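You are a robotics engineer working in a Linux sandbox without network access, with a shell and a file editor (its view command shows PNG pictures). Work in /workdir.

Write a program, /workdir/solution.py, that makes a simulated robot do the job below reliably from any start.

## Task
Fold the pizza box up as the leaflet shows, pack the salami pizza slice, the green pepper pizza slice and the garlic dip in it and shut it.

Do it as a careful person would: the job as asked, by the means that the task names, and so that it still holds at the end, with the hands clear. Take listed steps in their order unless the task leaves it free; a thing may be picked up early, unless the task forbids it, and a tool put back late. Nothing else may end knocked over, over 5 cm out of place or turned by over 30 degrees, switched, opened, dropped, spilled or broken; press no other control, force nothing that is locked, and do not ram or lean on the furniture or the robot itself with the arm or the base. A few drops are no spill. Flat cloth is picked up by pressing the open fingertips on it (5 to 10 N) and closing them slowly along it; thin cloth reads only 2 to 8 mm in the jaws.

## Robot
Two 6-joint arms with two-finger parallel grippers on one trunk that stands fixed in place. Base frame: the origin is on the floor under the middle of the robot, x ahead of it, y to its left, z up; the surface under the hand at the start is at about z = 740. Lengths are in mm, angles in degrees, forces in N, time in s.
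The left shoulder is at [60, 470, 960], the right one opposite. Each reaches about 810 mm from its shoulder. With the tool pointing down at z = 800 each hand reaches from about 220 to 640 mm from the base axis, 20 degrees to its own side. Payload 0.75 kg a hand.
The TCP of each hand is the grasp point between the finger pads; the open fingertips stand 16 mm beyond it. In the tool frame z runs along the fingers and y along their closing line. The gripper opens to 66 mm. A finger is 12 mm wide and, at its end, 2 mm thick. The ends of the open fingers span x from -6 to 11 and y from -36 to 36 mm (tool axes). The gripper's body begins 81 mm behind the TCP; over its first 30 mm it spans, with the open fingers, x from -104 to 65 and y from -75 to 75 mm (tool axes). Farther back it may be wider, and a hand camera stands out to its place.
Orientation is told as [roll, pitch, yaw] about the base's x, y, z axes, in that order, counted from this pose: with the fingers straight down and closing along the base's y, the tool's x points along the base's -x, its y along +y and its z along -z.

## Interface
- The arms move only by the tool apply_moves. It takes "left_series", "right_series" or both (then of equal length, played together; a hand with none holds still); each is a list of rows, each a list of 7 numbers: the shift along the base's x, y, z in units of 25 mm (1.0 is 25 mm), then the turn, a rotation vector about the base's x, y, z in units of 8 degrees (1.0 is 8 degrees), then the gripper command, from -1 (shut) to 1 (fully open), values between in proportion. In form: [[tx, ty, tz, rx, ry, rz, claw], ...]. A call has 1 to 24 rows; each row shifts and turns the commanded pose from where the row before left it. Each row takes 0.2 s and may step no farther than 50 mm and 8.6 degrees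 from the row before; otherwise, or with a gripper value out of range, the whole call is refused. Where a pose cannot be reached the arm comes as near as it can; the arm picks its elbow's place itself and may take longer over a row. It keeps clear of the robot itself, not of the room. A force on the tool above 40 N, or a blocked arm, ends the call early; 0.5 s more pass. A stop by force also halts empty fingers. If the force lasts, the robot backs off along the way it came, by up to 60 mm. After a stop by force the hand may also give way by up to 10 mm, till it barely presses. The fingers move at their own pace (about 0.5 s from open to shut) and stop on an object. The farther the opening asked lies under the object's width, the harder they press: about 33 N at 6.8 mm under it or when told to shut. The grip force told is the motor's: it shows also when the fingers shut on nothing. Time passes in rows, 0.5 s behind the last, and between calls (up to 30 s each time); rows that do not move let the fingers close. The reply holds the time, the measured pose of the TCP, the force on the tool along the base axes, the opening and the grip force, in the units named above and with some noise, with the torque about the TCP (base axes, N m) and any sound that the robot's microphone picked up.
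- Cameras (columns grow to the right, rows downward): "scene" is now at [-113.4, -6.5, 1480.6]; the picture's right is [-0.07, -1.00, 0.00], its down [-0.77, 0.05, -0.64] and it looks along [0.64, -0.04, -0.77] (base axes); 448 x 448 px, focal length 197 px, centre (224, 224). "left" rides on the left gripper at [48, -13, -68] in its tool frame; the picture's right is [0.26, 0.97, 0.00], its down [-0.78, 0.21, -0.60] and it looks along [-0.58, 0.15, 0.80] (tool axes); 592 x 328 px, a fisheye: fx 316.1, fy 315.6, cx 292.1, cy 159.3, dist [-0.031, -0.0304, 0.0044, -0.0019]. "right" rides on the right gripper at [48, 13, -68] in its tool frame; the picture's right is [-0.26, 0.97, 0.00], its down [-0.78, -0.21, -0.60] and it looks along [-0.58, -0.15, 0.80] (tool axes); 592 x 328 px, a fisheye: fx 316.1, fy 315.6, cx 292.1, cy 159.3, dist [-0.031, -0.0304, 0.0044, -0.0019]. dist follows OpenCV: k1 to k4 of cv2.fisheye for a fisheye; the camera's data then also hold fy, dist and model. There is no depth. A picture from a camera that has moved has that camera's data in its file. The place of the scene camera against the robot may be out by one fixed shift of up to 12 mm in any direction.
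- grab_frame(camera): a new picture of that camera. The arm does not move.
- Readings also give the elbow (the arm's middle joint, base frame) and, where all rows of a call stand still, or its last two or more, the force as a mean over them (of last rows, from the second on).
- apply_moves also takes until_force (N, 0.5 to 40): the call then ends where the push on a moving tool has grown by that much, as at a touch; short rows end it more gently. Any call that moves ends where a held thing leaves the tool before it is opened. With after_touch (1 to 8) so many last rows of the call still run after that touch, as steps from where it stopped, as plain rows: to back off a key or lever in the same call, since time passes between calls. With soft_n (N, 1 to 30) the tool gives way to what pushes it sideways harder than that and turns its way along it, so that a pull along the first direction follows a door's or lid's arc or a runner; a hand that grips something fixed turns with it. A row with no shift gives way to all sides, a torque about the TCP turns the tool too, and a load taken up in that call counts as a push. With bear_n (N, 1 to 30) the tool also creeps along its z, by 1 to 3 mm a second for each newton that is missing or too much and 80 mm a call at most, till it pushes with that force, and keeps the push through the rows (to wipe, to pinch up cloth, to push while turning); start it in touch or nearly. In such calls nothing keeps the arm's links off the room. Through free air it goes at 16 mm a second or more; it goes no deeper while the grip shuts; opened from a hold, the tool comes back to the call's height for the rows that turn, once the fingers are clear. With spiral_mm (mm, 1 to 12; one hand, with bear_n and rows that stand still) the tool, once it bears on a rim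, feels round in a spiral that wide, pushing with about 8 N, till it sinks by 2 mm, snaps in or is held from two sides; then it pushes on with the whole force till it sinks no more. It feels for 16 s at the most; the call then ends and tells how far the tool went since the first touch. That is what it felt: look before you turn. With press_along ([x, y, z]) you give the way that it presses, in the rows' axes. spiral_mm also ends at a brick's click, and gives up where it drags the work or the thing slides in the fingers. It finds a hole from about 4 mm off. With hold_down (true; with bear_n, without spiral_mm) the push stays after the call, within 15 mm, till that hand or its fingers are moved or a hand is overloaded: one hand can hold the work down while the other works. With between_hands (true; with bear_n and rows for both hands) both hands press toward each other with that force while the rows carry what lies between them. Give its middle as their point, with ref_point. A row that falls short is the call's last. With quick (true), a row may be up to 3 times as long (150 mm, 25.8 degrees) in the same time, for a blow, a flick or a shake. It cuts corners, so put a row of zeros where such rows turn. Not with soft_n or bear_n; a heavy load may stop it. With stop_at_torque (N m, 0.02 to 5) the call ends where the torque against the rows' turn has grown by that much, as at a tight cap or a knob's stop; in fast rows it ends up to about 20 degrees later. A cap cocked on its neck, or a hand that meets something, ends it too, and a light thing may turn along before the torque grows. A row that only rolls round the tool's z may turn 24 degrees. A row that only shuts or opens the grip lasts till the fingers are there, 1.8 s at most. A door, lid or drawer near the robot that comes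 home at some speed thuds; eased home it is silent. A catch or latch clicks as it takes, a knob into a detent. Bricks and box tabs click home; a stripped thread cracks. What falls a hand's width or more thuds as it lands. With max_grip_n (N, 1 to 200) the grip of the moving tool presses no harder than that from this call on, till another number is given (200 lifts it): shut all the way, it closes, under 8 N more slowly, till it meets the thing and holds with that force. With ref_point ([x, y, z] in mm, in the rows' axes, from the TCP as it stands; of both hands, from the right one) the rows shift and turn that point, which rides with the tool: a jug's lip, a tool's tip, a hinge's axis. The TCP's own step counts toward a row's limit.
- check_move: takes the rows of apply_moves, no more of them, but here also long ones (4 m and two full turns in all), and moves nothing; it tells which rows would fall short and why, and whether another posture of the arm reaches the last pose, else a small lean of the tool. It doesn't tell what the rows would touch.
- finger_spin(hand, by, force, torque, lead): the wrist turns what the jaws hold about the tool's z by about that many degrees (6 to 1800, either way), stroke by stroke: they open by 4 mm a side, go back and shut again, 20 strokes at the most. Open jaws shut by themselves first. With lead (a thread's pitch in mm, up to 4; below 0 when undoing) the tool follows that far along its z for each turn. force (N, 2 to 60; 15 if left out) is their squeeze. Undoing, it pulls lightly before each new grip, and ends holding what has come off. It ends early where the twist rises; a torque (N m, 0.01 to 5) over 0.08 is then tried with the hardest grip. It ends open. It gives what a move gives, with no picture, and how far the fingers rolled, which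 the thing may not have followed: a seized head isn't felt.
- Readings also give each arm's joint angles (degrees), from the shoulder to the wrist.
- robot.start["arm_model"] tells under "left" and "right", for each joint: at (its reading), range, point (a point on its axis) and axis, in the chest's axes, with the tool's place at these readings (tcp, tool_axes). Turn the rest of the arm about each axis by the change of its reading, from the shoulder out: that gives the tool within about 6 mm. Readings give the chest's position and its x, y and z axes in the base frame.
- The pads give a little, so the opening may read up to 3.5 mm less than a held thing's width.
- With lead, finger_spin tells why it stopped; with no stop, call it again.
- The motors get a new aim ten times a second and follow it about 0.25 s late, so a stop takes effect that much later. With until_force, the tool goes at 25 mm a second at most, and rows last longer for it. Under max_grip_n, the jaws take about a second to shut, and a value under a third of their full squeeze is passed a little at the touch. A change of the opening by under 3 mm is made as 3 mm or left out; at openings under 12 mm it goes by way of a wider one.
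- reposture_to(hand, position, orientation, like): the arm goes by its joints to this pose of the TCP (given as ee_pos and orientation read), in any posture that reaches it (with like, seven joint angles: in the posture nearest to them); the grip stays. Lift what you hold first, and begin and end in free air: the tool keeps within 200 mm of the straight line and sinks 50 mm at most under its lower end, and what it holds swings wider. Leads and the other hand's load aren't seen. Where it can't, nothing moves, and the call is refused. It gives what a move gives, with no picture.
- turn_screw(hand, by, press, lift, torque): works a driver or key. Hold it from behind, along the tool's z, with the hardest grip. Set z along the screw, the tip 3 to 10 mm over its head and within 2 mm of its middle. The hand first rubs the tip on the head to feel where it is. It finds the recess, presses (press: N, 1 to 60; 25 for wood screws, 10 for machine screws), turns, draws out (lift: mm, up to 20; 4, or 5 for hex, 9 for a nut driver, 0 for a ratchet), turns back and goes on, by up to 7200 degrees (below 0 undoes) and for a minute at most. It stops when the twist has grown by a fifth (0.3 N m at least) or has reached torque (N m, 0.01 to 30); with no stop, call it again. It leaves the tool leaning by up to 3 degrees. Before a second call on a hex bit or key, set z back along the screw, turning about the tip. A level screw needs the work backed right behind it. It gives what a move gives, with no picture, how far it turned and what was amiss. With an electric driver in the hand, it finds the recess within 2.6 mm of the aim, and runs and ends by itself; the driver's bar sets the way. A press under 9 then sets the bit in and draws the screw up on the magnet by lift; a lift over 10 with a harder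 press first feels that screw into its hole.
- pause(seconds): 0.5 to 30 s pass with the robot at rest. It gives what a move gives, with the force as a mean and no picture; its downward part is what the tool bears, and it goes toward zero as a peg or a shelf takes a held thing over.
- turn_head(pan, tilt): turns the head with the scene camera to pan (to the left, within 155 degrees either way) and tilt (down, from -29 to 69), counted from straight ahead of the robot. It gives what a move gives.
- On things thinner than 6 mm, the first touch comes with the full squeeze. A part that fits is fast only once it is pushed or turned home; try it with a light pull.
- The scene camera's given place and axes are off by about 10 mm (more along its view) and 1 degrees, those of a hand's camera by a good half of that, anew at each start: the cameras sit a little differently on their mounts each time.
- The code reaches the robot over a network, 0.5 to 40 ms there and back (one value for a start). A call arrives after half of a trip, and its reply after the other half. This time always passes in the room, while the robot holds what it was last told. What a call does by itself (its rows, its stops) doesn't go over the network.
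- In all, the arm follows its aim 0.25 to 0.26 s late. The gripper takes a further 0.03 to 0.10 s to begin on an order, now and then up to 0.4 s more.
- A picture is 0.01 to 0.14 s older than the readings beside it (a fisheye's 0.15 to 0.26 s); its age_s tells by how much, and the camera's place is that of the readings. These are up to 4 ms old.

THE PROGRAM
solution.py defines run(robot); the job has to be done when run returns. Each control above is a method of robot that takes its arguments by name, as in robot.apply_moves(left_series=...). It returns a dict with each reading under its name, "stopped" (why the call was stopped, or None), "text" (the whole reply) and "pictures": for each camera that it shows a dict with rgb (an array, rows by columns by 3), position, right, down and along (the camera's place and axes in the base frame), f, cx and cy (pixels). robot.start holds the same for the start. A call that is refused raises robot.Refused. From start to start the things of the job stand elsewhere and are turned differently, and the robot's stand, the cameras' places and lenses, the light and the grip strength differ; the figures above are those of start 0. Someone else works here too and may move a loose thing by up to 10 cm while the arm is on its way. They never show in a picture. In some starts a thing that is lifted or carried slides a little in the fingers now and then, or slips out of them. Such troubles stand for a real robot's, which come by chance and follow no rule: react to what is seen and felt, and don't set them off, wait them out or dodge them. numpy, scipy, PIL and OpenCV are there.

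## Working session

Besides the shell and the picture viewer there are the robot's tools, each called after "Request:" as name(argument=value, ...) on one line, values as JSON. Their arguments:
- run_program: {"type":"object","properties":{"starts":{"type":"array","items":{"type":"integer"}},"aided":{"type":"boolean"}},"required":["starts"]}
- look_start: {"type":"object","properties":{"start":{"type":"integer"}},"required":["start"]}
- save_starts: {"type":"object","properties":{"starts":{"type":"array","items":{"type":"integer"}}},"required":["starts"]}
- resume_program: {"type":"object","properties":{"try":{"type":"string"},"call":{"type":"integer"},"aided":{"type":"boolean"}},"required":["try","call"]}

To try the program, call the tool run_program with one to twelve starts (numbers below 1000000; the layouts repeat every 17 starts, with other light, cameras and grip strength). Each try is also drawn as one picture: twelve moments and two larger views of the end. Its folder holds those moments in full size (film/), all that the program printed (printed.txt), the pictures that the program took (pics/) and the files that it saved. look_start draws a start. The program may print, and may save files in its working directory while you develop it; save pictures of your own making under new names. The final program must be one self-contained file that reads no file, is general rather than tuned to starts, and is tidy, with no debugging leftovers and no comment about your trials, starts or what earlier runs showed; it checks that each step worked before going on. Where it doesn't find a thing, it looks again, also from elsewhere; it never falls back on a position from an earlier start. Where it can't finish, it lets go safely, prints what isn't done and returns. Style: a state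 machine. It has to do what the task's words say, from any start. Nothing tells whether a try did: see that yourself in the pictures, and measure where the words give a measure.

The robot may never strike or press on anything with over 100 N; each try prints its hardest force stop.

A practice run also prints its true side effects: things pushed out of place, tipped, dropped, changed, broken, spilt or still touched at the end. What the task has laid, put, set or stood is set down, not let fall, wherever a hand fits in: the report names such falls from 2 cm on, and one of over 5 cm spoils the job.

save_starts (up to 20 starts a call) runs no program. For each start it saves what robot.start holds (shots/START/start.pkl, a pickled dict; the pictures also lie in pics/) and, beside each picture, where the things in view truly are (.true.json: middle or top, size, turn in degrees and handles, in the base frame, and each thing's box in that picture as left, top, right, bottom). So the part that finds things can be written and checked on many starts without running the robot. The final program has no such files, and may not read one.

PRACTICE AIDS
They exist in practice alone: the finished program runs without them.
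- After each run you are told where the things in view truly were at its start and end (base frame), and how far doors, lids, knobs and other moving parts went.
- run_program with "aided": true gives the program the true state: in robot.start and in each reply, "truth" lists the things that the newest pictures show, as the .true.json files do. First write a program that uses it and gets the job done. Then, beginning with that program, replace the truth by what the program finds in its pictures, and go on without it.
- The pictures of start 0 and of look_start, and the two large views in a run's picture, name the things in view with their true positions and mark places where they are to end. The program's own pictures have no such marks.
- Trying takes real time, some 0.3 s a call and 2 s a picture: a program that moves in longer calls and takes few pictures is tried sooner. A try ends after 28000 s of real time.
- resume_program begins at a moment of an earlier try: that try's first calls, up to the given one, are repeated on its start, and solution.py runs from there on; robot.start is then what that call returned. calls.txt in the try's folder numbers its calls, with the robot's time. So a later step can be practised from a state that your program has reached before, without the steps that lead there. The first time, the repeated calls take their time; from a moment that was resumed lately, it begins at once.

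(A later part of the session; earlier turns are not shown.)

```bash
cd /workdir && ls && ls dev src && wc -l src/* && cat dev/e77.py && cat dev/mk.sh && ls runs | tail -20
```

```text
__pycache__
dev
pics
runs
shots
solution.py
src
start0
dev:
aid.py
an1.py
an10.py
an11.py
an12.py
an13.py
an14.py
an15.py
an16.py
an2.py
an3.py
an4.py
an5.py
an6.py
an7.py
an8.py
an9.py
angs.py
base0.py
brief.py
calls.py
chain.py
clean_v1.py
dump.py
e1.py
e10.py
e11.py
e12.py
e13.py
e14.py
e15.py
e16.py
e17.py
e18.py
e19.py
e2.py
e20.py
e21.py
e22.py
e23.py
e24.py
e25.py
e26.py
e27.py
e28.py
e29.py
e3.py
e30.py
e31.py
e32.py
e33.py
e34.py
e35.py
e36.py
e37.py
e38.py
e39.py
e4.py
e40.py
e41.py
e42.py
e43.py
e44.py
e45.py
e46.py
e47.py
e48.py
e49.py
e5.py
e6.py
e7.py
e71.py
e77.py
e8.py
e9.py
f_tray_041.py
f_tray_043.py
final.py
flatfit.py
fold.py
food.pkl
food32.pkl
kin.py
lib1.py
logger.py
mk.sh
mock.py
mont.py
needs.py
off.py
old
old_front.py
plan.py
reach.py
regress.py
see.py
src_v1
sub.py
sweep.py
t1.py
tl.sh
top.py
truth.py
vt.py

src:
a_geom.py
b_box.py
c_est.py
d_hand.py
e_flap.py
f_tray.py
g_lid.py
h_room.py
i_food.py
j_job.py
  167 src/a_geom.py
   84 src/b_box.py
  290 src/c_est.py
  220 src/d_hand.py
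  187 src/e_flap.py
  279 src/f_tray.py
  158 src/g_lid.py
  123 src/h_room.py
  150 src/i_food.py
  438 src/j_job.py
 2096 total

def main(r):
    global UNTIL
    J=resumed(r,'074/74/296','074/68/356','074/69/344','074/71/269'); J.state='fold_back'; UNTIL='pack'; J.run()
#!/bin/bash
cd /workdir; cat src/*.py dev/aid.py "$@" > solution.py; python3 -m py_compile solution.py && echo built
074_start74
074_start76
074_start78
074_start79
074_start85
074_start96
075_start102
075_start103
075_start104
075_start105
075_start106
075_start107
075_start108
075_start109
075_start110
075_start111
075_start112
075_start113
076_start2
077_start74
```

```bash
cd /workdir && cat src/g_lid.py
```

```text
# ---------------------------------------------------------------- the lid

def front_pose(belief, u=0):
    return belief.place(vec(u, -86, 53)), facing(belief.direction(vec(0, 1, 0)), 30)


def press_front(belief, hand, force, u=0):
    """Both fingertips press on top of the rolled front wall."""
    point, R = front_pose(belief, u)
    hand.travel(point + 10 * UP, R, at=vec(-2.3, 0, 16), width=24, height=100).settle(3)
    hand.move(point, force=-3 * UP, rows=2).move(force=-force * UP, rows=2).attempt()


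class Tray:
    """The moves that fold the back wall: the tray is stood on it, so that the table keeps backing the lid."""

    HELD = 75

    def __init__(self, belief, hand):
        self.belief, self.hand = belief, hand
        self.upper = max((1, -1), key=lambda way: hand.ease([self.pose(angle, way=way) for angle in (0, 45, 90)]))

    def pose(self, angle, v=-93, z=14, way=None):
        """A point that turns with the tray, by default on its front wall, and the tool's axes there."""
        turn, origin = self.belief.panel('base', base=angle)
        lean = np.interp(angle, (0, 60), (32, 42))
        R = axes_from(vec(0, sin(lean), -cos(lean)), vec(0, way or self.upper, 0))
        return origin + turn @ vec(0, v, z), self.belief.direction(R)

    def pinning_pose(self):
        return self.belief.place(vec(0, 130, 3)), facing(self.belief.direction(vec(0, -1, 0)), 30)

    def ease(self):
        return min(self.hand.ease([self.pose(angle) for angle in (0, 45, 90)] + [self.pose(65, -85, 60)]),
                   self.hand.partner.ease([self.pinning_pose()]))

    def bear(self, angle, force, rows=1):
        """The upper fingertip pushes the front wall toward the back crease; the lower one guards the base's underside."""
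        width, (point, R) = np.interp(angle, (15, 45), (0, 32)), self.pose(angle)
        return self.hand.move(point, R, at=fingertip(width + 2, self.upper), width=width, rows=rows,
                              force=force * unit(self.belief.place(vec(0, 91.5, 0)) - point))

    def stand_up(self):
        """While the other hand pins the back wall, turn the tray up till its ears meet that wall, and hold it."""
        hand, helper, (point, R) = self.hand, self.hand.partner, self.pinning_pose()
        hand.travel(*self.pose(0, -103), at=fingertip(2, self.upper), width=0).settle(3)
        helper.travel(point + 8 * UP, R, width=0).settle(3)
        helper.move(point - UP, force=-3 * UP, rows=2).move(point, force=-PIN_FORCE * UP, rows=2).run()
        self.bear(0, 3, 2)
        for angle in np.r_[0, 2, np.arange(5, 91, 5)]:
            self.bear(angle, 10, 2 if angle < 20 else 1)
        hand.run(max_grip_n=200)
        hand.note('stood')
        self.bear(self.HELD, 10, 4)
        self.bear(self.HELD, PIN_FORCE, 2).run()
        hand.note('held')
        helper.move(rows=2).move(point - 100 * R[:, 2]).move(self.belief.place(vec(0, 260, 110))).run(True)

    def set_down(self):
        """Let the tray spring back, then reach over its front wall and rock the box onto its base."""
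        hand = self.hand
        for angle in np.linspace(self.HELD, 35, 9):
            self.bear(angle, 0)
        hand.move(*self.pose(35, -110)).attempt()
        hand.note('sprung')
        hand.move(*self.pose(50, -110, 30), at=TIP, width=0).move(*self.pose(65, -110, 60)).move(*self.pose(65, -85, 60))
        for angle in np.linspace(60, 0, 13):
            hand.move(*self.pose(angle, -82, 52), rows=2)
        hand.attempt()
        hand.note('down')
        hand.move(hand.goal() + 40 * UP).attempt()


class Lid:
    """The moves of one hand on the back wall and the lid. Their angle is the sum of both creases."""

    NOSE = vec(7.6, 0, 16)

    def __init__(self, belief, hand):
        self.belief, self.hand = belief, hand
        self.forward = belief.direction(vec(0, -1, 0))

    def angle(self):
        return self.belief.angle('back') + self.belief.angle('lid')

    def spot(self, angle, along):
        back = min(angle - self.belief.angle('lid'), 90)
        turn, origin = self.belief.panel('lid', back=back, lid=angle - back)
        return origin + turn @ vec(0, 140.5 + along, -HALF_CARD)

    def contact(self, angle):
        """The pose of the shut fingers that bear on the lid from behind; while it is low, its end rests on their flank.

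        They keep sliding toward the hinge, so that their friction holds the box down.
        """
        lean = np.interp(angle, (15, 40, 100, 180), (28, 40, 40, 22))
        depth, slope = np.interp(angle, (10, 25, 60, 90, 130, 180), (28, 34, 34, 38, 58, 68)), max(angle, 101 - lean)
        return self.spot(angle, 173) - depth * (UP * sin(slope) - self.forward * cos(slope)), facing(self.forward, lean)

    def ease(self):
        point, R = self.contact(15)
        return self.hand.ease([(point - 40 * self.forward, R)] + [self.contact(angle) for angle in (15, 45, 75, 105, 135, 160, 180)])

    def lean_on(self, angle, force=2.0, rows=1):
        self.hand.move(*self.contact(angle), at=self.NOSE, rows=rows, force=force * (self.forward * sin(angle) + UP * cos(angle)))

    def get_under(self):
        point, R = self.contact(self.angle())
        self.hand.travel(point - 40 * self.forward, R, at=self.NOSE, width=0).settle(4)
        self.hand.move(point, rows=2)

    def push(self, start, end):
        for angle in np.linspace(start, end, int(abs(end - start) / 6) + 2)[1:]:
            self.lean_on(angle)
        return self.hand

    def enter(self, start, end, what):
        """Push on, but no farther if the lid does not give way."""
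        hand = self.push(start, end)
        if not hand.attempt() or hand.point()[2] - hand.goal()[2] > 6:
            hand.note('jam')
            raise Trouble('%s stands on the wall' % what)

    def tuck_wings(self):
        self.push(self.angle(), 125).run()
        self.enter(125, 138, 'a wing')
        self.enter(138, 150, 'a wing')
        self.hand.note('a150')

    def tuck_flap(self, helper):
        """The other hand bends the flap in and goes down with it, till its edge is behind the front wall."""
        def face(angle, bend, along):
            turn, origin = self.belief.panel('flap', back=90, lid=angle - 90, flap=bend)
            return origin + turn @ vec(0, 313.6 + along, -HALF_CARD)

        helper.move(helper.goal() + 8 * UP)
        helper.move(face(160, 104, 28) + 45 * self.forward, facing(-self.forward, 35), at=self.NOSE, rows=3).settle()
        self.push(150, 160).run()
        for angle, along, onward in ((160, 28, 163), (163, 29, 166), (166, 29, 170)):
            helper.move(face(angle, 108, along), force=-2 * self.forward, rows=3).run()
            helper.note('guide')
            self.lean_on(onward, 3, 2)
            self.hand.run()
            self.hand.note('a%d' % onward)
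        helper.move(helper.goal() + 50 * self.forward + 20 * UP, rows=4).run(True)
        self.enter(170, 174, 'the flap')
        self.hand.note('a174')

    def press_home(self):
        hand = self.push(174, 180)
        self.lean_on(182, 14, 3)
        hand.move(hand.goal() - 4 * self.forward, force=-14 * UP - 4 * self.forward, rows=3).attempt()
        hand.note('down')
        hand.wait(25)
        hand.move(hand.goal() + 30 * UP, rows=10).move(hand.goal() + 60 * (UP - self.forward)).run(True)
        hand.note('off')
```

```bash
cd /workdir && cat src/j_job.py
```

```text
# ---------------------------------------------------------------- the job

EARS = ('front ear+', 'front ear-', 'back ear-', 'back ear+')
LID_SPOT, LID_END = (0, 215), (0, 300)
FRONT_PLACE, LID_PLACE = (375, -90, 173), (400, 20, 180)

# The angle that a crease should keep by itself and the least that will do; how far and how long it is pressed over.
# Wings must clear the side walls, while the flap stays a little open: its spring is what holds the lid shut.
Fold = collections.namedtuple('Fold', 'goal least first most seconds')
SIDE_FOLD, WING_FOLD, FLAP_FOLD = Fold(82, 76, 141, 142, 30), Fold(88, 86, 150, 165, 8), Fold(80, 76, 139, 155, 4)


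def one_of(crease, *angles, spread=8):
    return [{crease: (angle, spread)} for angle in angles]


def chain(creases, *states, spread=7):
    return [{crease: (angle, spread) for crease, angle in zip(creases, state)} for state in states]


ROLLED = chain(('front', 'top', 'inner'), (90, 80, 100), (50, 53, 55), (40, 40, 10), (20, 52, 58))


class Job:
    """A state machine: each state looks, acts, checks the outcome and returns the state to go on with."""

    def __init__(self, robot):
        self.robot, self.belief, self.room = robot, Belief(), None
        self.left, self.right = Hand(robot, self.belief, 'left'), Hand(robot, self.belief, 'right')
        self.left.partner, self.right.partner = self.right, self.left
        self.guesses, self.lost, self.standing, self.foods = [{}], True, False, foods()
        self.state, self.visits, self.troubles = 'survey', collections.Counter(), collections.Counter()

    def run(self):
        while self.state != 'done':
            self.visits[self.state] += 1
            if self.visits[self.state] > 9 or self.troubles[self.state] > 4:
                print('Not done: the step "%s" did not work, and what follows it is left.' % self.state)
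                break
            try:
                if self.lost and self.state != 'survey':
                    self.find_again()
                self.state = getattr(self, self.state)()
            except Trouble as trouble:
                print('%s: %s' % (self.state, trouble))
                self.troubles[self.state] += 1
                self.withdraw()
        self.withdraw()

    # ------------------------------------------------------------ looking

    def vantage(self, hand, u, v, z=120, heading=None):
        point = self.belief.place(vec(u, v, z))
        return hand.vantage(point, -hand.homeward(point) if heading is None else self.belief.direction(vec(*heading, 0)))

    def glance(self, hand):
        """Fit the box to the hand's picture."""
        belief, view = self.belief, hand.picture()
        fit = belief.explain(view, hand.name, hand.joints(), self.guesses, self.room)
        self.note(hand, view, fit)
        if fit.count < 10 or fit.share < 0.7:
            raise Trouble('the box does not look as it should')
        belief.accept(fit)
        belief.aim_camera(view, hand.name, hand.joints(), belief.x)
        hand.aim = hand.pose()
        if all(belief.spread(crease) < 0.75 * spread for crease, (_, spread) in self.guesses[0].items()):
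            self.guesses = [{}]
        return view

    def look(self, hand, pose):
        """A glance from a pose, which is asked for anew if the box has moved."""
        for _ in range(3):
            self.go(hand, *pose())
            before, view = self.belief.x[36:38].copy(), self.glance(hand)
            if norm(self.belief.x[36:38] - before) < 20:
                break
        return view

    def peek(self, hand, *where, **heading):
        return self.look(hand, lambda: self.vantage(hand, *where, **heading))

    def scene(self):
        """A picture of the table with the hands out of the way; the head turns elsewhere after each failure."""
        self.park(self.left, self.right)
        pan, tilt = ((0, 55), (-18, 60), (18, 48))[sum(self.troubles.values()) % 3]
        self.robot.turn_head(pan=pan, tilt=tilt)
        return View(self.robot.grab_frame(camera='scene')['pictures']['scene'])

    def locate(self, view, yaw, leeway):
        pose = self.room.find_box(view, self.belief, yaw, leeway) + np.r_[self.room.offset, 0]
        for index, value, spread in zip((36, 37, 38), pose, (14, 14, 3)):
            self.belief.assume(index, value, spread)
        return pose

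    def find_again(self):
        """Seek the box about the way round it was, and then turned any other way."""
        view, yaw = self.scene(), self.belief.x[38]
        try:
            self.locate(view, yaw, 45)
            self.peek(self.right, 0, 0, 150)
        except Trouble:
            self.locate(view, yaw + 180, 135)
            self.peek(self.right, 0, 0, 150)
        self.lost = False

    def measure(self, name, standing):
        """A flap's angle, looked at from one place after another till it shows well."""
        for out in (-40, 15, -70, 45) if standing else (15, -40, 45, -70):
            if out == 15 or self.right.ease([Flap(self.belief, self.right, name).hover(out)]) > 0:
                self.look(self.right, lambda: Flap(self.belief, self.right, name).hover(out))
                if self.belief.spread(name) < 5:
                    break
        self.guesses = [{}]
        return self.belief.angle(name)

    def seek(self, food):
        """Look for a thing where it was seen last, or on the board, and then ever farther round that place."""
        middle = self.room.board + self.room.offset if food.pose is None else food.pose[:2]
        for step in sorted(itertools.product(range(-270, 271, 90), range(-440, 441, 110)), key=norm):
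            x, y = middle + step
            pose = self.left.vantage(vec(max(x, 275), y + 90, TABLE + 130), vec(0, -1, 0))
            if x > 200 and self.room.inside(vec(x, y)) > 0 and self.left.ease([pose]) > 2:
                self.go(self.left, *pose)
                found = food.find(self.left.picture(), TABLE + 8)
                food.note(self.left, 'seek', found)
                if found is not None:
                    food.pose = found
                    return
        raise Trouble('the %s is not to be found' % food.name)

    # ------------------------------------------------------------ moving the hands and the box

    def park(self, *hands):
        for hand in hands:
            self.free(hand)
            point = vec(310, 560 * SIDE[hand.name], 940)
            if norm(hand.goal(TIP) - point) > 30:
                hand.move(*hand.leaning_out(hand.goal(TIP) - 15 * hand.aim[1][:, 2], hand.aim[1], TIP), at=TIP)
                hand.travel(point, DOWNWARD, width=66, height=130).run(True)

    def go(self, hand, point, R):
        """Take an empty hand to a pose; the other one makes way unless it holds the box down."""
        other = hand.partner
        if not other.force.any() and norm((other.goal(TIP) - point)[:2]) < 350:
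            self.park(other)
        self.free(hand)
        if hand.force.any():
            hand.move(hand.goal() + 25 * UP)
        hand.travel(point, R, width=66).run(True)

    def withdraw(self):
        """Let go of whatever is held and take both hands away."""
        self.lost = True
        for hand in (self.right, self.left):
            for _ in range(3):
                try:
                    hand.forget()
                    hand.move(width=min(66, hand.opening() + 12), rows=2).attempt()
                    self.park(hand)
                    break
                except Trouble as trouble:
                    print('withdrawing: %s' % trouble)

    def hold(self, spot):
        if not self.left.presses_at(self.belief.place(vec(*spot, 3))):
            self.peek(self.left, 0, 320)
            pin(self.belief, self.left, spot, 26)

    def hold_tray(self):
        belief = self.belief
        if not (self.standing and self.left.presses_at(Tray(belief, self.left).pose(Tray.HELD)[0])):
            self.peek(self.left, 0, -150, heading=(0, 1))
            self.behind_lid()
            self.standing = True
            Tray(belief, self.left).stand_up()
            belief.expect('base', Tray.HELD, 3)
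            belief.expect('back', 0, 0.3)

    def free(self, hand):
        """Before the hand that holds the tray up leaves, it sets it down; the other one makes room for the lid."""
        if self.standing and hand is self.left:
            self.park(self.right)
            self.standing = False
            self.belief.expect('base', 0, 0.1)
            self.belief.expect('back', 45, 10)
            self.belief.loosen(6, 2)
            Tray(self.belief, hand).set_down()

    def flat(self):
        return max(self.belief.angle('side+'), self.belief.angle('side-')) < 65

    def best_pose(self, need, usual):
        """The pose near a usual one that leaves the next step most reach and room (None: as it is), and its cost."""
        belief, now = self.belief, self.belief.x[36:39]
        card, flat, usual = belief.local(belief.edge_points())[::3], self.flat(), vec(*usual)

        def distance(pose):
            return norm(pose[:2] - usual[:2]) / 20 + (0 if flat else abs(wrap(pose[2] - usual[2])) / 8)

        def cost(pose):
            slack = self.room.slack(card, pose) - 10
            return distance(pose) + max(0, 10 - (min(slack, need(belief.variant(pose))) if slack > -20 else slack - 60))

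        least, best = cost(now) - 5, None
        yaws = [now[2]] if flat else usual[2] + np.arange(-24, 25, 8)
        for pose in sorted((vec(usual[0] + dx, usual[1] + dy, yaw) for dx in range(-75, 136, 15)
                            for dy in range(-120, 121, 20) for yaw in yaws), key=distance):
            if distance(pose) > least:
                break
            if (value := cost(pose)) < least:
                least, best = value, pose
        return best, least

    def arrange(self, need, *usual):
        for _ in range(4):
            goal, _ = self.best_pose(need, usual)
            if goal is None:
                return
            self.park(self.left)
            self.peek(self.right, 0, 0)
            if self.flat():
                drag(self.belief, self.right, goal)
            else:
                carry(self.belief, self.right, self.room.route(self.belief, goal))
            self.peek(self.right, 0, 0)

    def flap_need(self, name):
        def need(belief):
            flap, left = Flap(belief, self.right, name), self.left
            holding = left.ease(pin_poses(belief, left, LID_SPOT)) if 'side' in name else Tray(belief, left).ease()
            return min(flap.ease(), holding, self.room.inside(flap.place(flap.length + 8, 0)))
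        return need

    def ears_need(self, belief):
        return min(self.left.ease(pin_poses(belief, self.left, LID_END)),
                   *[self.right.ease(ear_poses(belief, self.right, name, (0, 55, 110, 165))) for name in EARS])

    def front_need(self, belief):
        front = Front(belief, self.left)
        return min(front.ease(front.upright) + 2, self.right.ease([front.holding_pose()]), self.left.ease([front_pose(belief)]),
                   *[self.room.inside(belief.place(vec(u, 0, 0))) + 20 for u in (-88, 88)])

    def lid_need(self, belief):
        lid = Lid(belief, self.right)
        slots = [(belief.place(food.slot + 70 * UP), DOWNWARD) for food in self.foods if not food.round]
        return min(lid.ease(), self.left.ease([front_pose(belief)]), self.left.ease(slots) + 5)

    def crease(self, name, fold, *usual):
        """Crack a flat flap, sweep it up and press it over, till it stays at the goal by itself."""
        def flap():
            return Flap(self.belief, self.right, name)

        presses, end = 0, fold.first
        for _ in range(14):
            if self.guesses == [{}]:
                self.arrange(self.flap_need(name), *usual)
            if 'side' in name:
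                self.hold(LID_SPOT)
            else:
                self.hold_tray()
            angle = self.measure(name, presses or self.belief.angle(name) > 78)
            if angle >= (fold.goal if presses < 3 else fold.least):
                return
            if self.best_pose(self.flap_need(name), usual)[0] is not None:
                continue
            if angle < 14:
                self.guesses = one_of(name, 28, 4)
                flap().crack()
            elif angle < 62:
                self.guesses = one_of(name, 70, 45, 22)
                flap().sweep(140)
            elif presses < 4:
                end = min(fold.most, end + (fold.goal + 3 - angle) / 0.7) if presses else end
                self.guesses, presses = one_of(name, fold.goal + 4, 70, 45), presses + 1
                flap().press_over(end, fold.seconds)
            else:
                break
        raise Trouble('the %s does not stay up' % name)

    # ------------------------------------------------------------ the states

    def survey(self):
        view = self.scene()
        self.room = room = Room(view)
        pose = self.locate(view, 0, 180)
        room.mark_things(view, self.belief)
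        for u, v, z, heading in ((0, 0, 170, (0.7, 0.7)), (0, -40, 120, (0.8, -0.6)), (20, 60, 110, (-0.2, 1))):
            self.peek(self.right, u, v, z, heading=heading)
        room.offset, self.lost = self.belief.x[36:38] - pose[:2], False
        return 'fold_sides'

    def fold_sides(self):
        usual = (420, -285, 0)
        for name in sorted(('side+', 'side-'), key=lambda side: (side not in self.guesses[0],
                                                                 self.best_pose(self.flap_need(side), usual)[1])):
            if self.belief.angle(name) < SIDE_FOLD.least or name in self.guesses[0]:
                self.crease(name, SIDE_FOLD, *usual)
                for end in ('front ear', 'back ear'):
                    self.belief.expect(end + name[-1], -6, 5)
        return 'fold_ears'

    def fold_ears(self):
        for name in EARS:
            s, end = (1 if '+' in name else -1), (1 if 'back' in name else -1)
            for attempt in range(4):
                if self.belief.angle(name) > 86 and name not in self.guesses[0]:
                    break
                self.arrange(self.ears_need, 405, -295, 0)
                self.hold(LID_END)
                self.guesses = one_of(name, self.belief.angle(name), -35, spread=6)
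                self.peek(self.right, s * -10, end * 70, 75, heading=(s * 0.8, end * 0.6))
                self.guesses = one_of(name, self.belief.angle(name), 60, 92)
                fold_ear(self.belief, self.right, name, 160 + 2 * attempt, 8 + 7 * attempt)
                self.guesses = one_of(name, 92, 60, 0, spread=6)
                self.peek(self.right, s * -10, end * 70, 75, heading=(s * 0.8, end * 0.6))
                self.guesses = [{}]
            else:
                raise Trouble('the %s does not stay in' % name)
        return 'raise_front'

    def face_front(self):
        self.peek(self.left, 0, -220, 130, heading=(0, 1))

    def raise_front(self):
        belief, left, right = self.belief, self.left, self.right
        self.arrange(self.front_need, *FRONT_PLACE)
        self.peek(right, 0, -60)
        self.peek(left, 0, -240, 110, heading=(0, 1))
        front = Front(belief, left)
        self.guesses = chain(('front', 'top', 'inner'), (33, 33, 0), (0, 30, 0), (33, 0, 0), (0, 0, 0))
        front.scoop(right)
        front.hold_down(right)
        front.bend_top()
        right.move(right.goal() + 20 * UP).move(right.goal() + 60 * UP + 60 * front.inward).run(True)
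        pin(belief, right, (0, 45), 24, 15)
        front.raise_wall()
        self.face_front()
        return 'roll_front' if belief.angle('front') > 18 else 'raise_front'

    def roll_front(self):
        belief, left = self.belief, self.left
        self.arrange(self.front_need, *FRONT_PLACE)
        if not self.right.presses_at(belief.place(vec(0, 45, 3))):
            self.peek(self.right, 0, 0)
            pin(belief, self.right, (0, 45), 24, 15)
            self.face_front()
        if not left.clicks:
            self.guesses, front = ROLLED, Front(belief, left)
            if front.angles().sum() < 110:
                front.roll_over()
            else:
                front.roll_again()
            front.tuck()
            self.guesses = ROLLED[:1] if left.clicks else ROLLED
            self.face_front()
        return 'lock_front' if left.clicks else 'roll_front'

    def lock_front(self):
        for u, force in ((0, 22), (35, 26), (-35, 26)):
            if self.left.clicks < 2 or u == 0:
                press_front(self.belief, self.left, force, u)
                self.left.move(self.left.goal() + 30 * UP, rows=2).run()
        for crease in ('front', 'top', 'inner', 'side+', 'side-', 'front ear+', 'front ear-'):
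            self.belief.expect(crease, 90, 1.5)
        self.guesses = [{}]
        self.park(self.left)
        return 'fold_back'

    def behind_lid(self):
        if self.guesses == [{}]:
            self.guesses = [{crease: (self.belief.angle(crease), max(4, self.belief.spread(crease))) for crease in ('back', 'lid')}]
        self.peek(self.right, 0, 340, 170 + self.belief.angle('back'), heading=(0, -1))

    def fold_back(self):
        self.arrange(self.flap_need('wing+'), *LID_PLACE)
        self.hold_tray()
        self.guesses = one_of('base', Tray.HELD, 30, 0)
        self.peek(self.right, 0, 260, 150, heading=(0, -1))
        if self.belief.angle('base') < 60:
            raise Trouble('the tray has not stayed on its back wall')
        return 'fold_flaps'

    def fold_flaps(self):
        for name, fold in (('wing+', WING_FOLD), ('wing-', WING_FOLD), ('flap', FLAP_FOLD)):
            if self.belief.angle(name) < fold.least or name in self.guesses[0]:
                self.crease(name, fold, *LID_PLACE)
        self.free(self.left)
        self.behind_lid()
        return 'pack'

    def pack(self):
        belief, left = self.belief, self.left
        self.arrange(self.lid_need, *LID_PLACE)
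        view = self.peek(left, 0, -110, 135, heading=(0, 1))
        for food in self.foods:
            pose = food.find(view, TABLE + 3)
            food.note(left, 'in box', pose)
            if pose is None or not food.lies_in(belief, view, pose):
                break
        else:
            return 'shut'
        self.seek(food)
        self.behind_lid()
        food.take(belief, left)
        try:
            pose = food.carry(belief, left)
            self.glance(self.right)
            food.put(belief, left, pose)
        except Trouble:
            food.put_back(left)
            raise
        return 'pack'

    def shut(self):
        belief, right = self.belief, self.right
        if Lid(belief, right).angle() < 150:
            self.peek(self.left, 0, -150, heading=(0, 1))
            press_front(belief, self.left, 22)
        self.behind_lid()
        lid = Lid(belief, right)
        self.guesses = [{'back': (88, 1.5), 'lid': (angle, 5)} for angle in (90, 74, 55)] + chain(('back', 'lid'), (55, 40), (40, 20))
        try:
            lid.get_under()
            if lid.angle() < 150:
                lid.tuck_wings()
                lid.tuck_flap(self.left)
            lid.press_home()
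        finally:
            for crease, sprung_back in (('back', 50), ('lid', 40)):
                belief.expect(crease, sprung_back, 8)
        self.peek(right, 110, 20, 200, heading=(-1, 0))
        return 'done' if lid.angle() > 172 else 'shut'


def run(robot):
    Job(robot).run()
```

```bash
cd /workdir && cat src/d_hand.py src/e_flap.py
```

```text
# ---------------------------------------------------------------- moving a hand

PLAY = vec(0.26, 0.65, 0.4, 0.15, 0.2, 0.25)
STIFFNESS = vec(72, 290, 225, 115, 125, 30)
UNBORNE = vec(13.1, 4.6, 2.6)
NO_FORCE = np.zeros(3)


class Trouble(Exception):
    """A step did not go as it should."""


class Hand:
    """One arm. Moves are asked for where things truly are; joint errors, sag and play are made up for."""

    def __init__(self, robot, belief, name):
        self.robot, self.belief, self.name = robot, belief, name
        self.reply, self.queue, self.clicks, self.partner = robot.start, [], 0, None
        self.width = self.opening()
        self.restart()

    def restart(self):
        """Go on from a commanded pose that is the measured one."""
        told = self.joints() + self.give(self.joints(), TIP, NO_FORCE)
        self.played = told, told, NO_FORCE
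        self.forget()

    def forget(self):
        """Drop the rows that have not been played, and aim for where the hand is."""
        self.told, self.rest, self.force = self.played
        self.aim, self.at, self.queue = self.pose(), TIP, []

    def press_again(self, reply):
        """A stop leaves both arms where they stand, so a hand that was pressing has to do so anew."""
        point, R, at, force = self.goal(), self.aim[1], self.at, self.force
        self.reply = reply
        self.restart()
        if force.any():
            self.move(point, R, at=at, force=force, rows=2).attempt()

    def presses_at(self, point):
        return self.force.any() and norm(self.point(TIP) - point) < 25

    def reading(self, what):
        return self.reply[self.name + '_' + what]

    def opening(self):
        return self.reading('opening')

    def joints(self):
        rough = np.array(self.reading('joint angles'), float)[[0, 1, 3, 4, 5, 6]]
        q = inverse(self.name, np.array(self.reading('ee_pos'), float), from_rpy(self.reading('orientation')), rough)
        return q if q is not None and abs(q - rough).max() < 1 else rough

    def pose(self):
        return forward(self.name, self.joints() + self.belief.joint_error(self.name))

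    def point(self, at=None):
        p, R = self.pose()
        return p + R @ (self.at if at is None else at)

    def goal(self, at=None):
        return self.aim[0] + self.aim[1] @ (self.at if at is None else at)

    def solve(self, p, R):
        q = inverse(self.name, p, R, self.told)
        if q is None or (q < JOINT_LOW).any() or (q > JOINT_HIGH).any():
            self.forget()
            raise Trouble('the %s hand cannot reach %s' % (self.name, p.round()))
        return q

    def margins(self, poses):
        """How many degrees the joints have kept from their limits up to each pose; negative once they cannot follow."""
        least, last = 40.0, None
        for point, R in poses:
            p = point - R @ TIP
            q = inverse(self.name, p, R, (0, 0, 90, 0, 90, 0) if last is None else last)
            if q is None or (last is not None and abs(q - last).max() > 100):
                yield -50.0
                return
            least, last = min(least, *(q - JOINT_LOW), *(JOINT_HIGH - q), q[2] - 16, q[4] - 12, (p[0] - 245) / 2), q
            yield least

    def ease(self, poses):
        return min(self.margins(poses))

    def homeward(self, point):
        return unit((shoulder(self.name) - point) * vec(1, 1, 0))

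    def vantage(self, point, heading):
        """A pose of the fingertips at a point, from which the camera looks roughly along a level direction."""
        yaw, axis = bearing(heading), np.cross(UP, self.homeward(point))
        poses = [(point, rot(axis * lean) @ rot_z(yaw + turn) @ DOWNWARD)
                 for turn in (0, -25, 25, -50, 50) for lean in (0, 10, 20, 30, 40)]
        return max(poses, key=lambda pose: min(10, self.ease([pose])))

    def give(self, q, at, force):
        """How far the soft joints must be commanded past q to bear the arm and to push with this force."""
        def work(joints):
            elbow, wrist, p, R = links(self.name, joints)
            return ((p + R @ at) @ force + UNBORNE @ vec(elbow[2], wrist[2], p[2])) / 1000
        torque = (np.array([work(q + 0.1 * d) for d in np.eye(6)]) - work(q)) / math.radians(0.1)
        return np.degrees(torque / STIFFNESS)

    def add_row(self, q, width, force):
        self.aim, self.width, self.force = forward(self.name, q), width, force
        want = q - self.belief.joint_error(self.name) + self.give(q, self.at, force)
        change = want - self.rest
        told = np.where(abs(change) > 0.04, want + PLAY * np.sign(change), self.told)
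        told[2] = max(told[2], 13.0)
        (p0, R0), (p1, R1) = forward(self.name, self.told), forward(self.name, told)
        self.told, self.rest = told, np.clip(self.rest, told - PLAY, told + PLAY)
        row = np.r_[(p1 - p0) / 25, rotvec(R1 @ R0.T) / 8]
        parts = int(max(norm(row[:3]) / 1.95, norm(row[3:]) / 1.06)) + 1
        self.queue += [[float(v) for v in row / parts] + [float(np.clip(width / 33 - 1, -1, 1))]] * parts

    def move(self, point=None, R=None, at=None, width=None, force=NO_FORCE, rows=1, step=30.0, turn=6.0):
        """Queue a straight move of the tool point `at`."""
        self.at = self.at if at is None else at
        start, R0, width0, force0 = self.goal(), self.aim[1], self.width, self.force
        way = np.zeros(3) if point is None else point - start
        swing = np.zeros(3) if R is None else rotvec(R @ R0.T)
        width = width0 if width is None else width
        rows = max(rows, math.ceil(norm(way) / step), math.ceil(norm(swing) / turn))
        for t in np.arange(1, rows + 1) / rows:
            Rt = rot(swing * t) @ R0
            self.add_row(self.solve(start + way * t - Rt @ self.at, Rt), width0 + (width - width0) * t,
                         force0 + (force - force0) * t)
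        return self

    def swing(self, point, R, at=TIP, width=None):
        """Queue a move that is straight in the joints, but does not sag between its ends."""
        self.at, floor = at, min(self.goal(TIP)[2], (point + R @ (TIP - at))[2])
        q0, q1 = self.solve(*self.aim), self.solve(point - R @ at, R)
        (p0, R0), (p1, R1) = self.aim, forward(self.name, q1)
        rows = math.ceil(max(norm(p1 - p0) / 38, norm(rotvec(R1 @ R0.T)) / 7, abs(q1 - q0).max() / 8, 1))
        for t in np.arange(1, rows + 1) / rows:
            q = q0 + (q1 - q0) * t
            p, R = forward(self.name, q)
            sag = floor - (p + R @ TIP)[2]
            raised = inverse(self.name, p + sag * UP, R, q) if sag > 3 and q[4] > 20 else None
            self.add_row(q if raised is None else raised, self.width if width is None else width, NO_FORCE)
        return self

    def travel(self, point, R, at=TIP, width=None, height=75.0):
        """Queue a way to this pose that first rises over the table and the card near it, and comes down from above."""
        card, way = self.belief.edge_points(), np.linspace(self.goal(TIP), point, 20)
        near = np.linalg.norm(card[:, None, :2] - way[:, :2], axis=2).min(1) < 190
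        level = np.max(card[near, 2] + 20, initial=TABLE + height)
        if self.goal(TIP)[2] < level - 2:
            self.move(*self.leaning_out(np.r_[self.goal(TIP)[:2], level], self.aim[1], TIP), at=TIP)
        self.swing(*self.leaning_out(np.r_[point[:2], max(point[2], level)], R, at), at, width)
        return self.move(point, R) if point[2] < level else self

    def leaning_out(self, point, R, at):
        """A pose, with the tool leaning as far outward as the arm's length asks for."""
        axis = np.cross(UP, self.homeward(point))
        for lean in range(0, 41, 4):
            leaning = rot(axis * lean) @ R
            q = inverse(self.name, point - leaning @ at, leaning)
            if q is not None and q[2] > 15:
                return point, leaning
        return point, R

    def run(self, free=False, **options):
        """Play the queued rows. `free` says that they end clear of everything, so the drift can be measured."""
        rows, self.queue = self.queue, []
        for k in range(0, len(rows), 24):
            try:
                self.reply = self.robot.apply_moves(**{self.name + '_series': rows[k:k + 24]}, **options)
            except self.robot.Refused as refusal:
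                self.forget()
                raise Trouble(str(refusal))
            self.clicks += self.reply['text'].count('click')
            if self.reply['stopped']:
                self.restart()
                self.partner.press_again(self.reply)
                raise Trouble(self.reply['stopped'])
            if 'out of reach' in self.reply['text']:
                self.restart()
                raise Trouble('the %s hand fell short' % self.name)
        if free:
            q = self.joints()
            drift = q + self.give(q, TIP, NO_FORCE) - self.rest
            self.told, self.rest = self.told + drift, self.rest + drift
        self.played = self.told, self.rest, self.force
        return self

    def attempt(self, **options):
        """Like run, for moves whose outcome is looked at afterwards; a stop only ends them early."""
        try:
            self.run(**options)
        except Trouble:
            return False
        return True

    def wait(self, seconds):
        self.reply = self.robot.pause(seconds=seconds)

    def settle(self, within=2.0):
        """Finish a move in free air close to its goal."""
        self.run()
        for _ in range(3):
            miss = self.point() - self.goal()
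            if norm(miss) < within:
                break
            self.run(free=True).move().run()
            if norm(miss) > 7 and (self.point() - self.goal()) @ miss > 0.8 * miss @ miss:
                self.forget()
                raise Trouble('the %s hand is held up' % self.name)
        return self

    def picture(self):
        self.queue += [[0.0] * 6 + [float(np.clip(self.width / 33 - 1, -1, 1))]]
        self.run()
        view = View(self.robot.grab_frame(camera=self.name)['pictures'][self.name])
        if self.name not in self.belief.mounts:
            self.belief.mounts[self.name] = mount_from_fingers(self.name, view, self.opening())
        self.belief.aim_camera(view, self.name, self.joints(), self.belief.x)
        return view


# ---------------------------------------------------------------- folding a flap whose parent lies on the table

CARD_GRIP = 24
EDGE_GRIP = 16
MOST_TILT = 42
PIN_FORCE = 24


def fingertip(width, side):
    return vec(2.6, side * width / 2, 16)


class Flap:
    """The moves of one hand on one flap. Places are given outward from the crease and up from the table."""

    SHAPES = {'side+': ((86.5, 0), 49), 'side-': ((-86.5, 0), 49),
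              'wing+': ((82, 240), 40), 'wing-': ((-82, 240), 40), 'flap': ((0, 313.6), 40)}

    def __init__(self, belief, hand, name):
        self.belief, self.hand, self.name = belief, hand, name
        self.lever = 23
        self.out = vec(*PANELS[name][2], 0)
        self.axis = np.cross(self.out, UP)
        middle, self.length = self.SHAPES[name]
        self.middle = vec(*middle, 0)
        camera = self.axis * (1 if belief.direction(self.axis) @ hand.homeward(self.place(0, 0)) > 0 else -1)
        self.upright = np.column_stack([camera, np.cross(camera, UP), -UP])
        self.outer = float(np.sign(self.upright[:, 1] @ self.out))

    def angle(self):
        return self.belief.angle(self.name)

    def place(self, out, up):
        return self.belief.place(self.middle + self.out * out + UP * up)

    def along(self, angle, distance, off=0.0):
        """A point of the flap at this angle; `off` is counted toward its outer face."""
        return self.place(distance * cos(angle) + off * sin(angle), HALF_CARD + distance * sin(angle) - off * cos(angle))

    def tilted(self, inward):
        return self.belief.direction(rot(self.axis * inward) @ self.upright)

    def push(self, down, inward=0.0):
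        return -down * UP - inward * self.belief.direction(self.out)

    def edge(self, angle):
        return vec(self.length * cos(angle) + HALF_CARD * sin(angle),
                   HALF_CARD + self.length * sin(angle) - HALF_CARD * cos(angle))

    def hover(self, out=15):
        return self.place(out, 80), self.tilted(0)

    def ease(self):
        return self.hand.ease([(self.place(-70, 10), self.tilted(-4)), self.hover(), (self.place(self.length - 26, 3), self.tilted(-6))]
                              + [(self.place(out, tilt / 2), self.tilted(tilt))
                                 for out, tilt in ((15, 12), (10, 22), (5, 30), (0, 36), (0, MOST_TILT), (-25, MOST_TILT))])

    def crack(self):
        """The outer finger bears on the flat flap's edge and rolls it up round the inner fingertip."""
        hand, length, width = self.hand, self.length, 65
        outer, inside = fingertip(width, self.outer), width - length
        hand.move(self.place(length + 6, 7), self.tilted(-6), at=outer, width=width).settle()
        hand.move(self.place(length + 5, 0), force=self.push(2), rows=2)
        for down in (2, -4, -10):
            hand.move(self.place(length, 0), force=self.push(down, 9), rows=3).run()
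            self.note('edge')
            gap = (hand.point() - hand.goal()) @ self.belief.direction(self.out)
            if gap < 2:
                break
        slid = min(gap, 0)
        self.middle = self.middle + slid * self.out
        hand.move(self.place(length, 0), self.tilted(-4), force=self.push(10, 8))
        hand.move(R=self.tilted(-2.6), force=self.push(22, 8), rows=2).run()
        self.note('pinch')
        for angle in (4, 8, 13, 19, 26, 33, 40, 46, 52, 58, 64, 70):
            span = self.edge(angle) + vec(inside, -3)
            tilt = bearing(span)
            if tilt < MOST_TILT + 2:
                hand.move(self.place(-inside, 3), self.tilted(tilt), at=fingertip(norm(span), -self.outer),
                          width=norm(span) - 10, force=self.push(PIN_FORCE, np.interp(angle, (26, 46), (12, 6))))
                if angle == 4:
                    hand.attempt(max_grip_n=EDGE_GRIP)
                    self.note('t%.0f' % tilt)
        hand.attempt(max_grip_n=EDGE_GRIP)
        self.note('top')
        self.middle = self.middle - slid * self.out
        self.let_go(MOST_TILT)

    def let_go(self, tilt):
        hand, width = self.hand, self.hand.opening()
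        pin = hand.point(fingertip(width, -self.outer))
        for k in (1, 2, 3, 4):
            wide = width + (66 - width) * k / 4
            hand.move(pin + max(0, k - 2) * 3 * UP, self.tilted(tilt * (1 - k / 4)), at=fingertip(wide, -self.outer),
                      width=wide, force=self.push(max(0, 15 - 5 * k)), turn=8)
        hand.move(hand.goal() + 55 * UP).attempt()

    def pinch_raised(self):
        """The inner fingertip pins the card, then the outer finger closes on the flap's raised edge."""
        hand, (out, up) = self.hand, self.edge(self.angle())
        inside, clear = min(62 - out + 0.1 * up, self.length + 3), min(59 - max(out, 0), self.length + 3)
        pin, width = fingertip(66, -self.outer), inside + out - 0.1 * up
        hand.move(self.place(-clear, up + 10), self.tilted(-1), at=pin, width=66).settle()
        hand.move(self.place(-clear, 9)).move(self.place(-inside, 8)).settle()
        hand.move(self.place(-inside, 2), force=self.push(3), rows=2).move(force=self.push(3))
        hand.move(self.place(-inside, 3), force=self.push(PIN_FORCE - 2), rows=2)
        hand.move(self.place(-inside, 3), at=fingertip(width, -self.outer), width=width - (5 if up < 35 else 2),
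                  force=self.push(PIN_FORCE, 4), rows=3)
        hand.run(max_grip_n=EDGE_GRIP)
        return inside

    def path(self, inside, start, end):
        """Angles of the flap, with the tilt and the opening that bring it there while the inner tip stays put."""
        first, steps = max(0.0, self.edge(start)[1] - 3), []
        for angle in np.arange(start + 1, end + 1):
            height = min(first, max(self.length - self.lever, first - 0.45 * (angle - start)))
            span = self.edge(angle) + vec(inside, -3)
            tilt = math.degrees(math.atan2(span[1], span[0]) - math.asin(min(1, height / norm(span))))
            tilt = float(np.clip(tilt, 0, MOST_TILT))
            width = span @ vec(cos(tilt), sin(tilt)) - 0.1 * height
            if angle > 90 + tilt or (steps and steps[-1][0] > 90 + steps[-1][1]):
                span = self.edge(angle) - height * vec(cos(angle), sin(angle)) + vec(inside, -3)
                tilt, width = bearing(span), norm(span)
                if tilt > MOST_TILT or (self.edge(angle) + vec(inside, -3)) @ vec(cos(tilt), sin(tilt)) < 1:
                    break
            steps.append((angle, tilt, width))
            if tilt >= MOST_TILT and angle - tilt < 40:
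                break
        return steps

    def sweep(self, end):
        """Pin the card with the inner fingertip and bend the flap with the outer finger, toward this angle."""
        hand, start = self.hand, self.angle()
        inside = self.pinch_raised()
        self.note('pinch')
        pin = self.place(-inside, 3)
        steps, last = self.path(inside, start, end), (start, 0, hand.opening())
        grip = EDGE_GRIP if start < 50 else CARD_GRIP
        for step in steps:
            angle, tilt, width = step
            if step is steps[-1] or abs(tilt - last[1]) > 5 or last[2] - width > 3.5 or angle - last[0] > 9:
                wedged = float(np.clip((55 - angle + tilt) / 13, 0, 1))
                hand.move(pin, self.tilted(tilt), at=fingertip(width - 1, -self.outer),
                          width=max(0, width - 4 - 12 * wedged) if width > 16 else 0,
                          force=self.push(PIN_FORCE, 3 + 3 * wedged))
                last = step
                if tilt >= MOST_TILT and len(hand.queue) >= 3 and step is not steps[-1]:
                    if not hand.attempt(max_grip_n=grip) or hand.opening() > width + 3:
                        break
                    grip = CARD_GRIP
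        if hand.queue:
            hand.attempt(max_grip_n=grip)
        self.note('top%.0f/%.0f/%.0f' % last)
        self.let_go(last[1])

    def press_over(self, end, hold):
        """While the other hand holds the card, the outer fingertip bends the standing flap over to this angle."""
        hand, start, lever = self.hand, self.angle(), self.length - 9
        tip = fingertip(66, self.outer)

        def lean_on(angle, force):
            hand.move(self.along(angle, lever, HALF_CARD), force=self.push(2 - force * cos(angle), force * sin(angle)))

        clear = self.edge(start)[0] + 9
        hand.move(self.place(clear, self.length + 15), self.tilted(-4), at=tip, width=66).settle()
        hand.move(self.place(clear, lever * sin(start))).settle()
        for angle in np.linspace(start, end, int((end - start) / 7) + 2):
            force = min(6.0, (angle - start) / 9) + np.clip((angle - 130) / 3, 0, 6 if 'side' in self.name else 0)
            lean_on(angle, force)
        hand.attempt()
        self.note('over')
        for _ in range(4):
            point = self.belief.local(hand.point()) - self.middle
            short = end + 2 - math.degrees(math.atan2(point[2] - HALF_CARD, point @ self.out)) % 360
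            if short < 2 or force > 18:
                break
            force += min(5.0, short / 4 + 1)
            lean_on(end, force)
            hand.move(force=hand.force).attempt()
            self.note('more')
        hand.wait(hold)
        self.note('held')
        for angle in np.linspace(end, 85, 5)[1:]:
            hand.move(self.along(angle, lever, HALF_CARD))
        hand.move(self.place(15, lever)).move(self.place(15, self.length + 25)).attempt()
```

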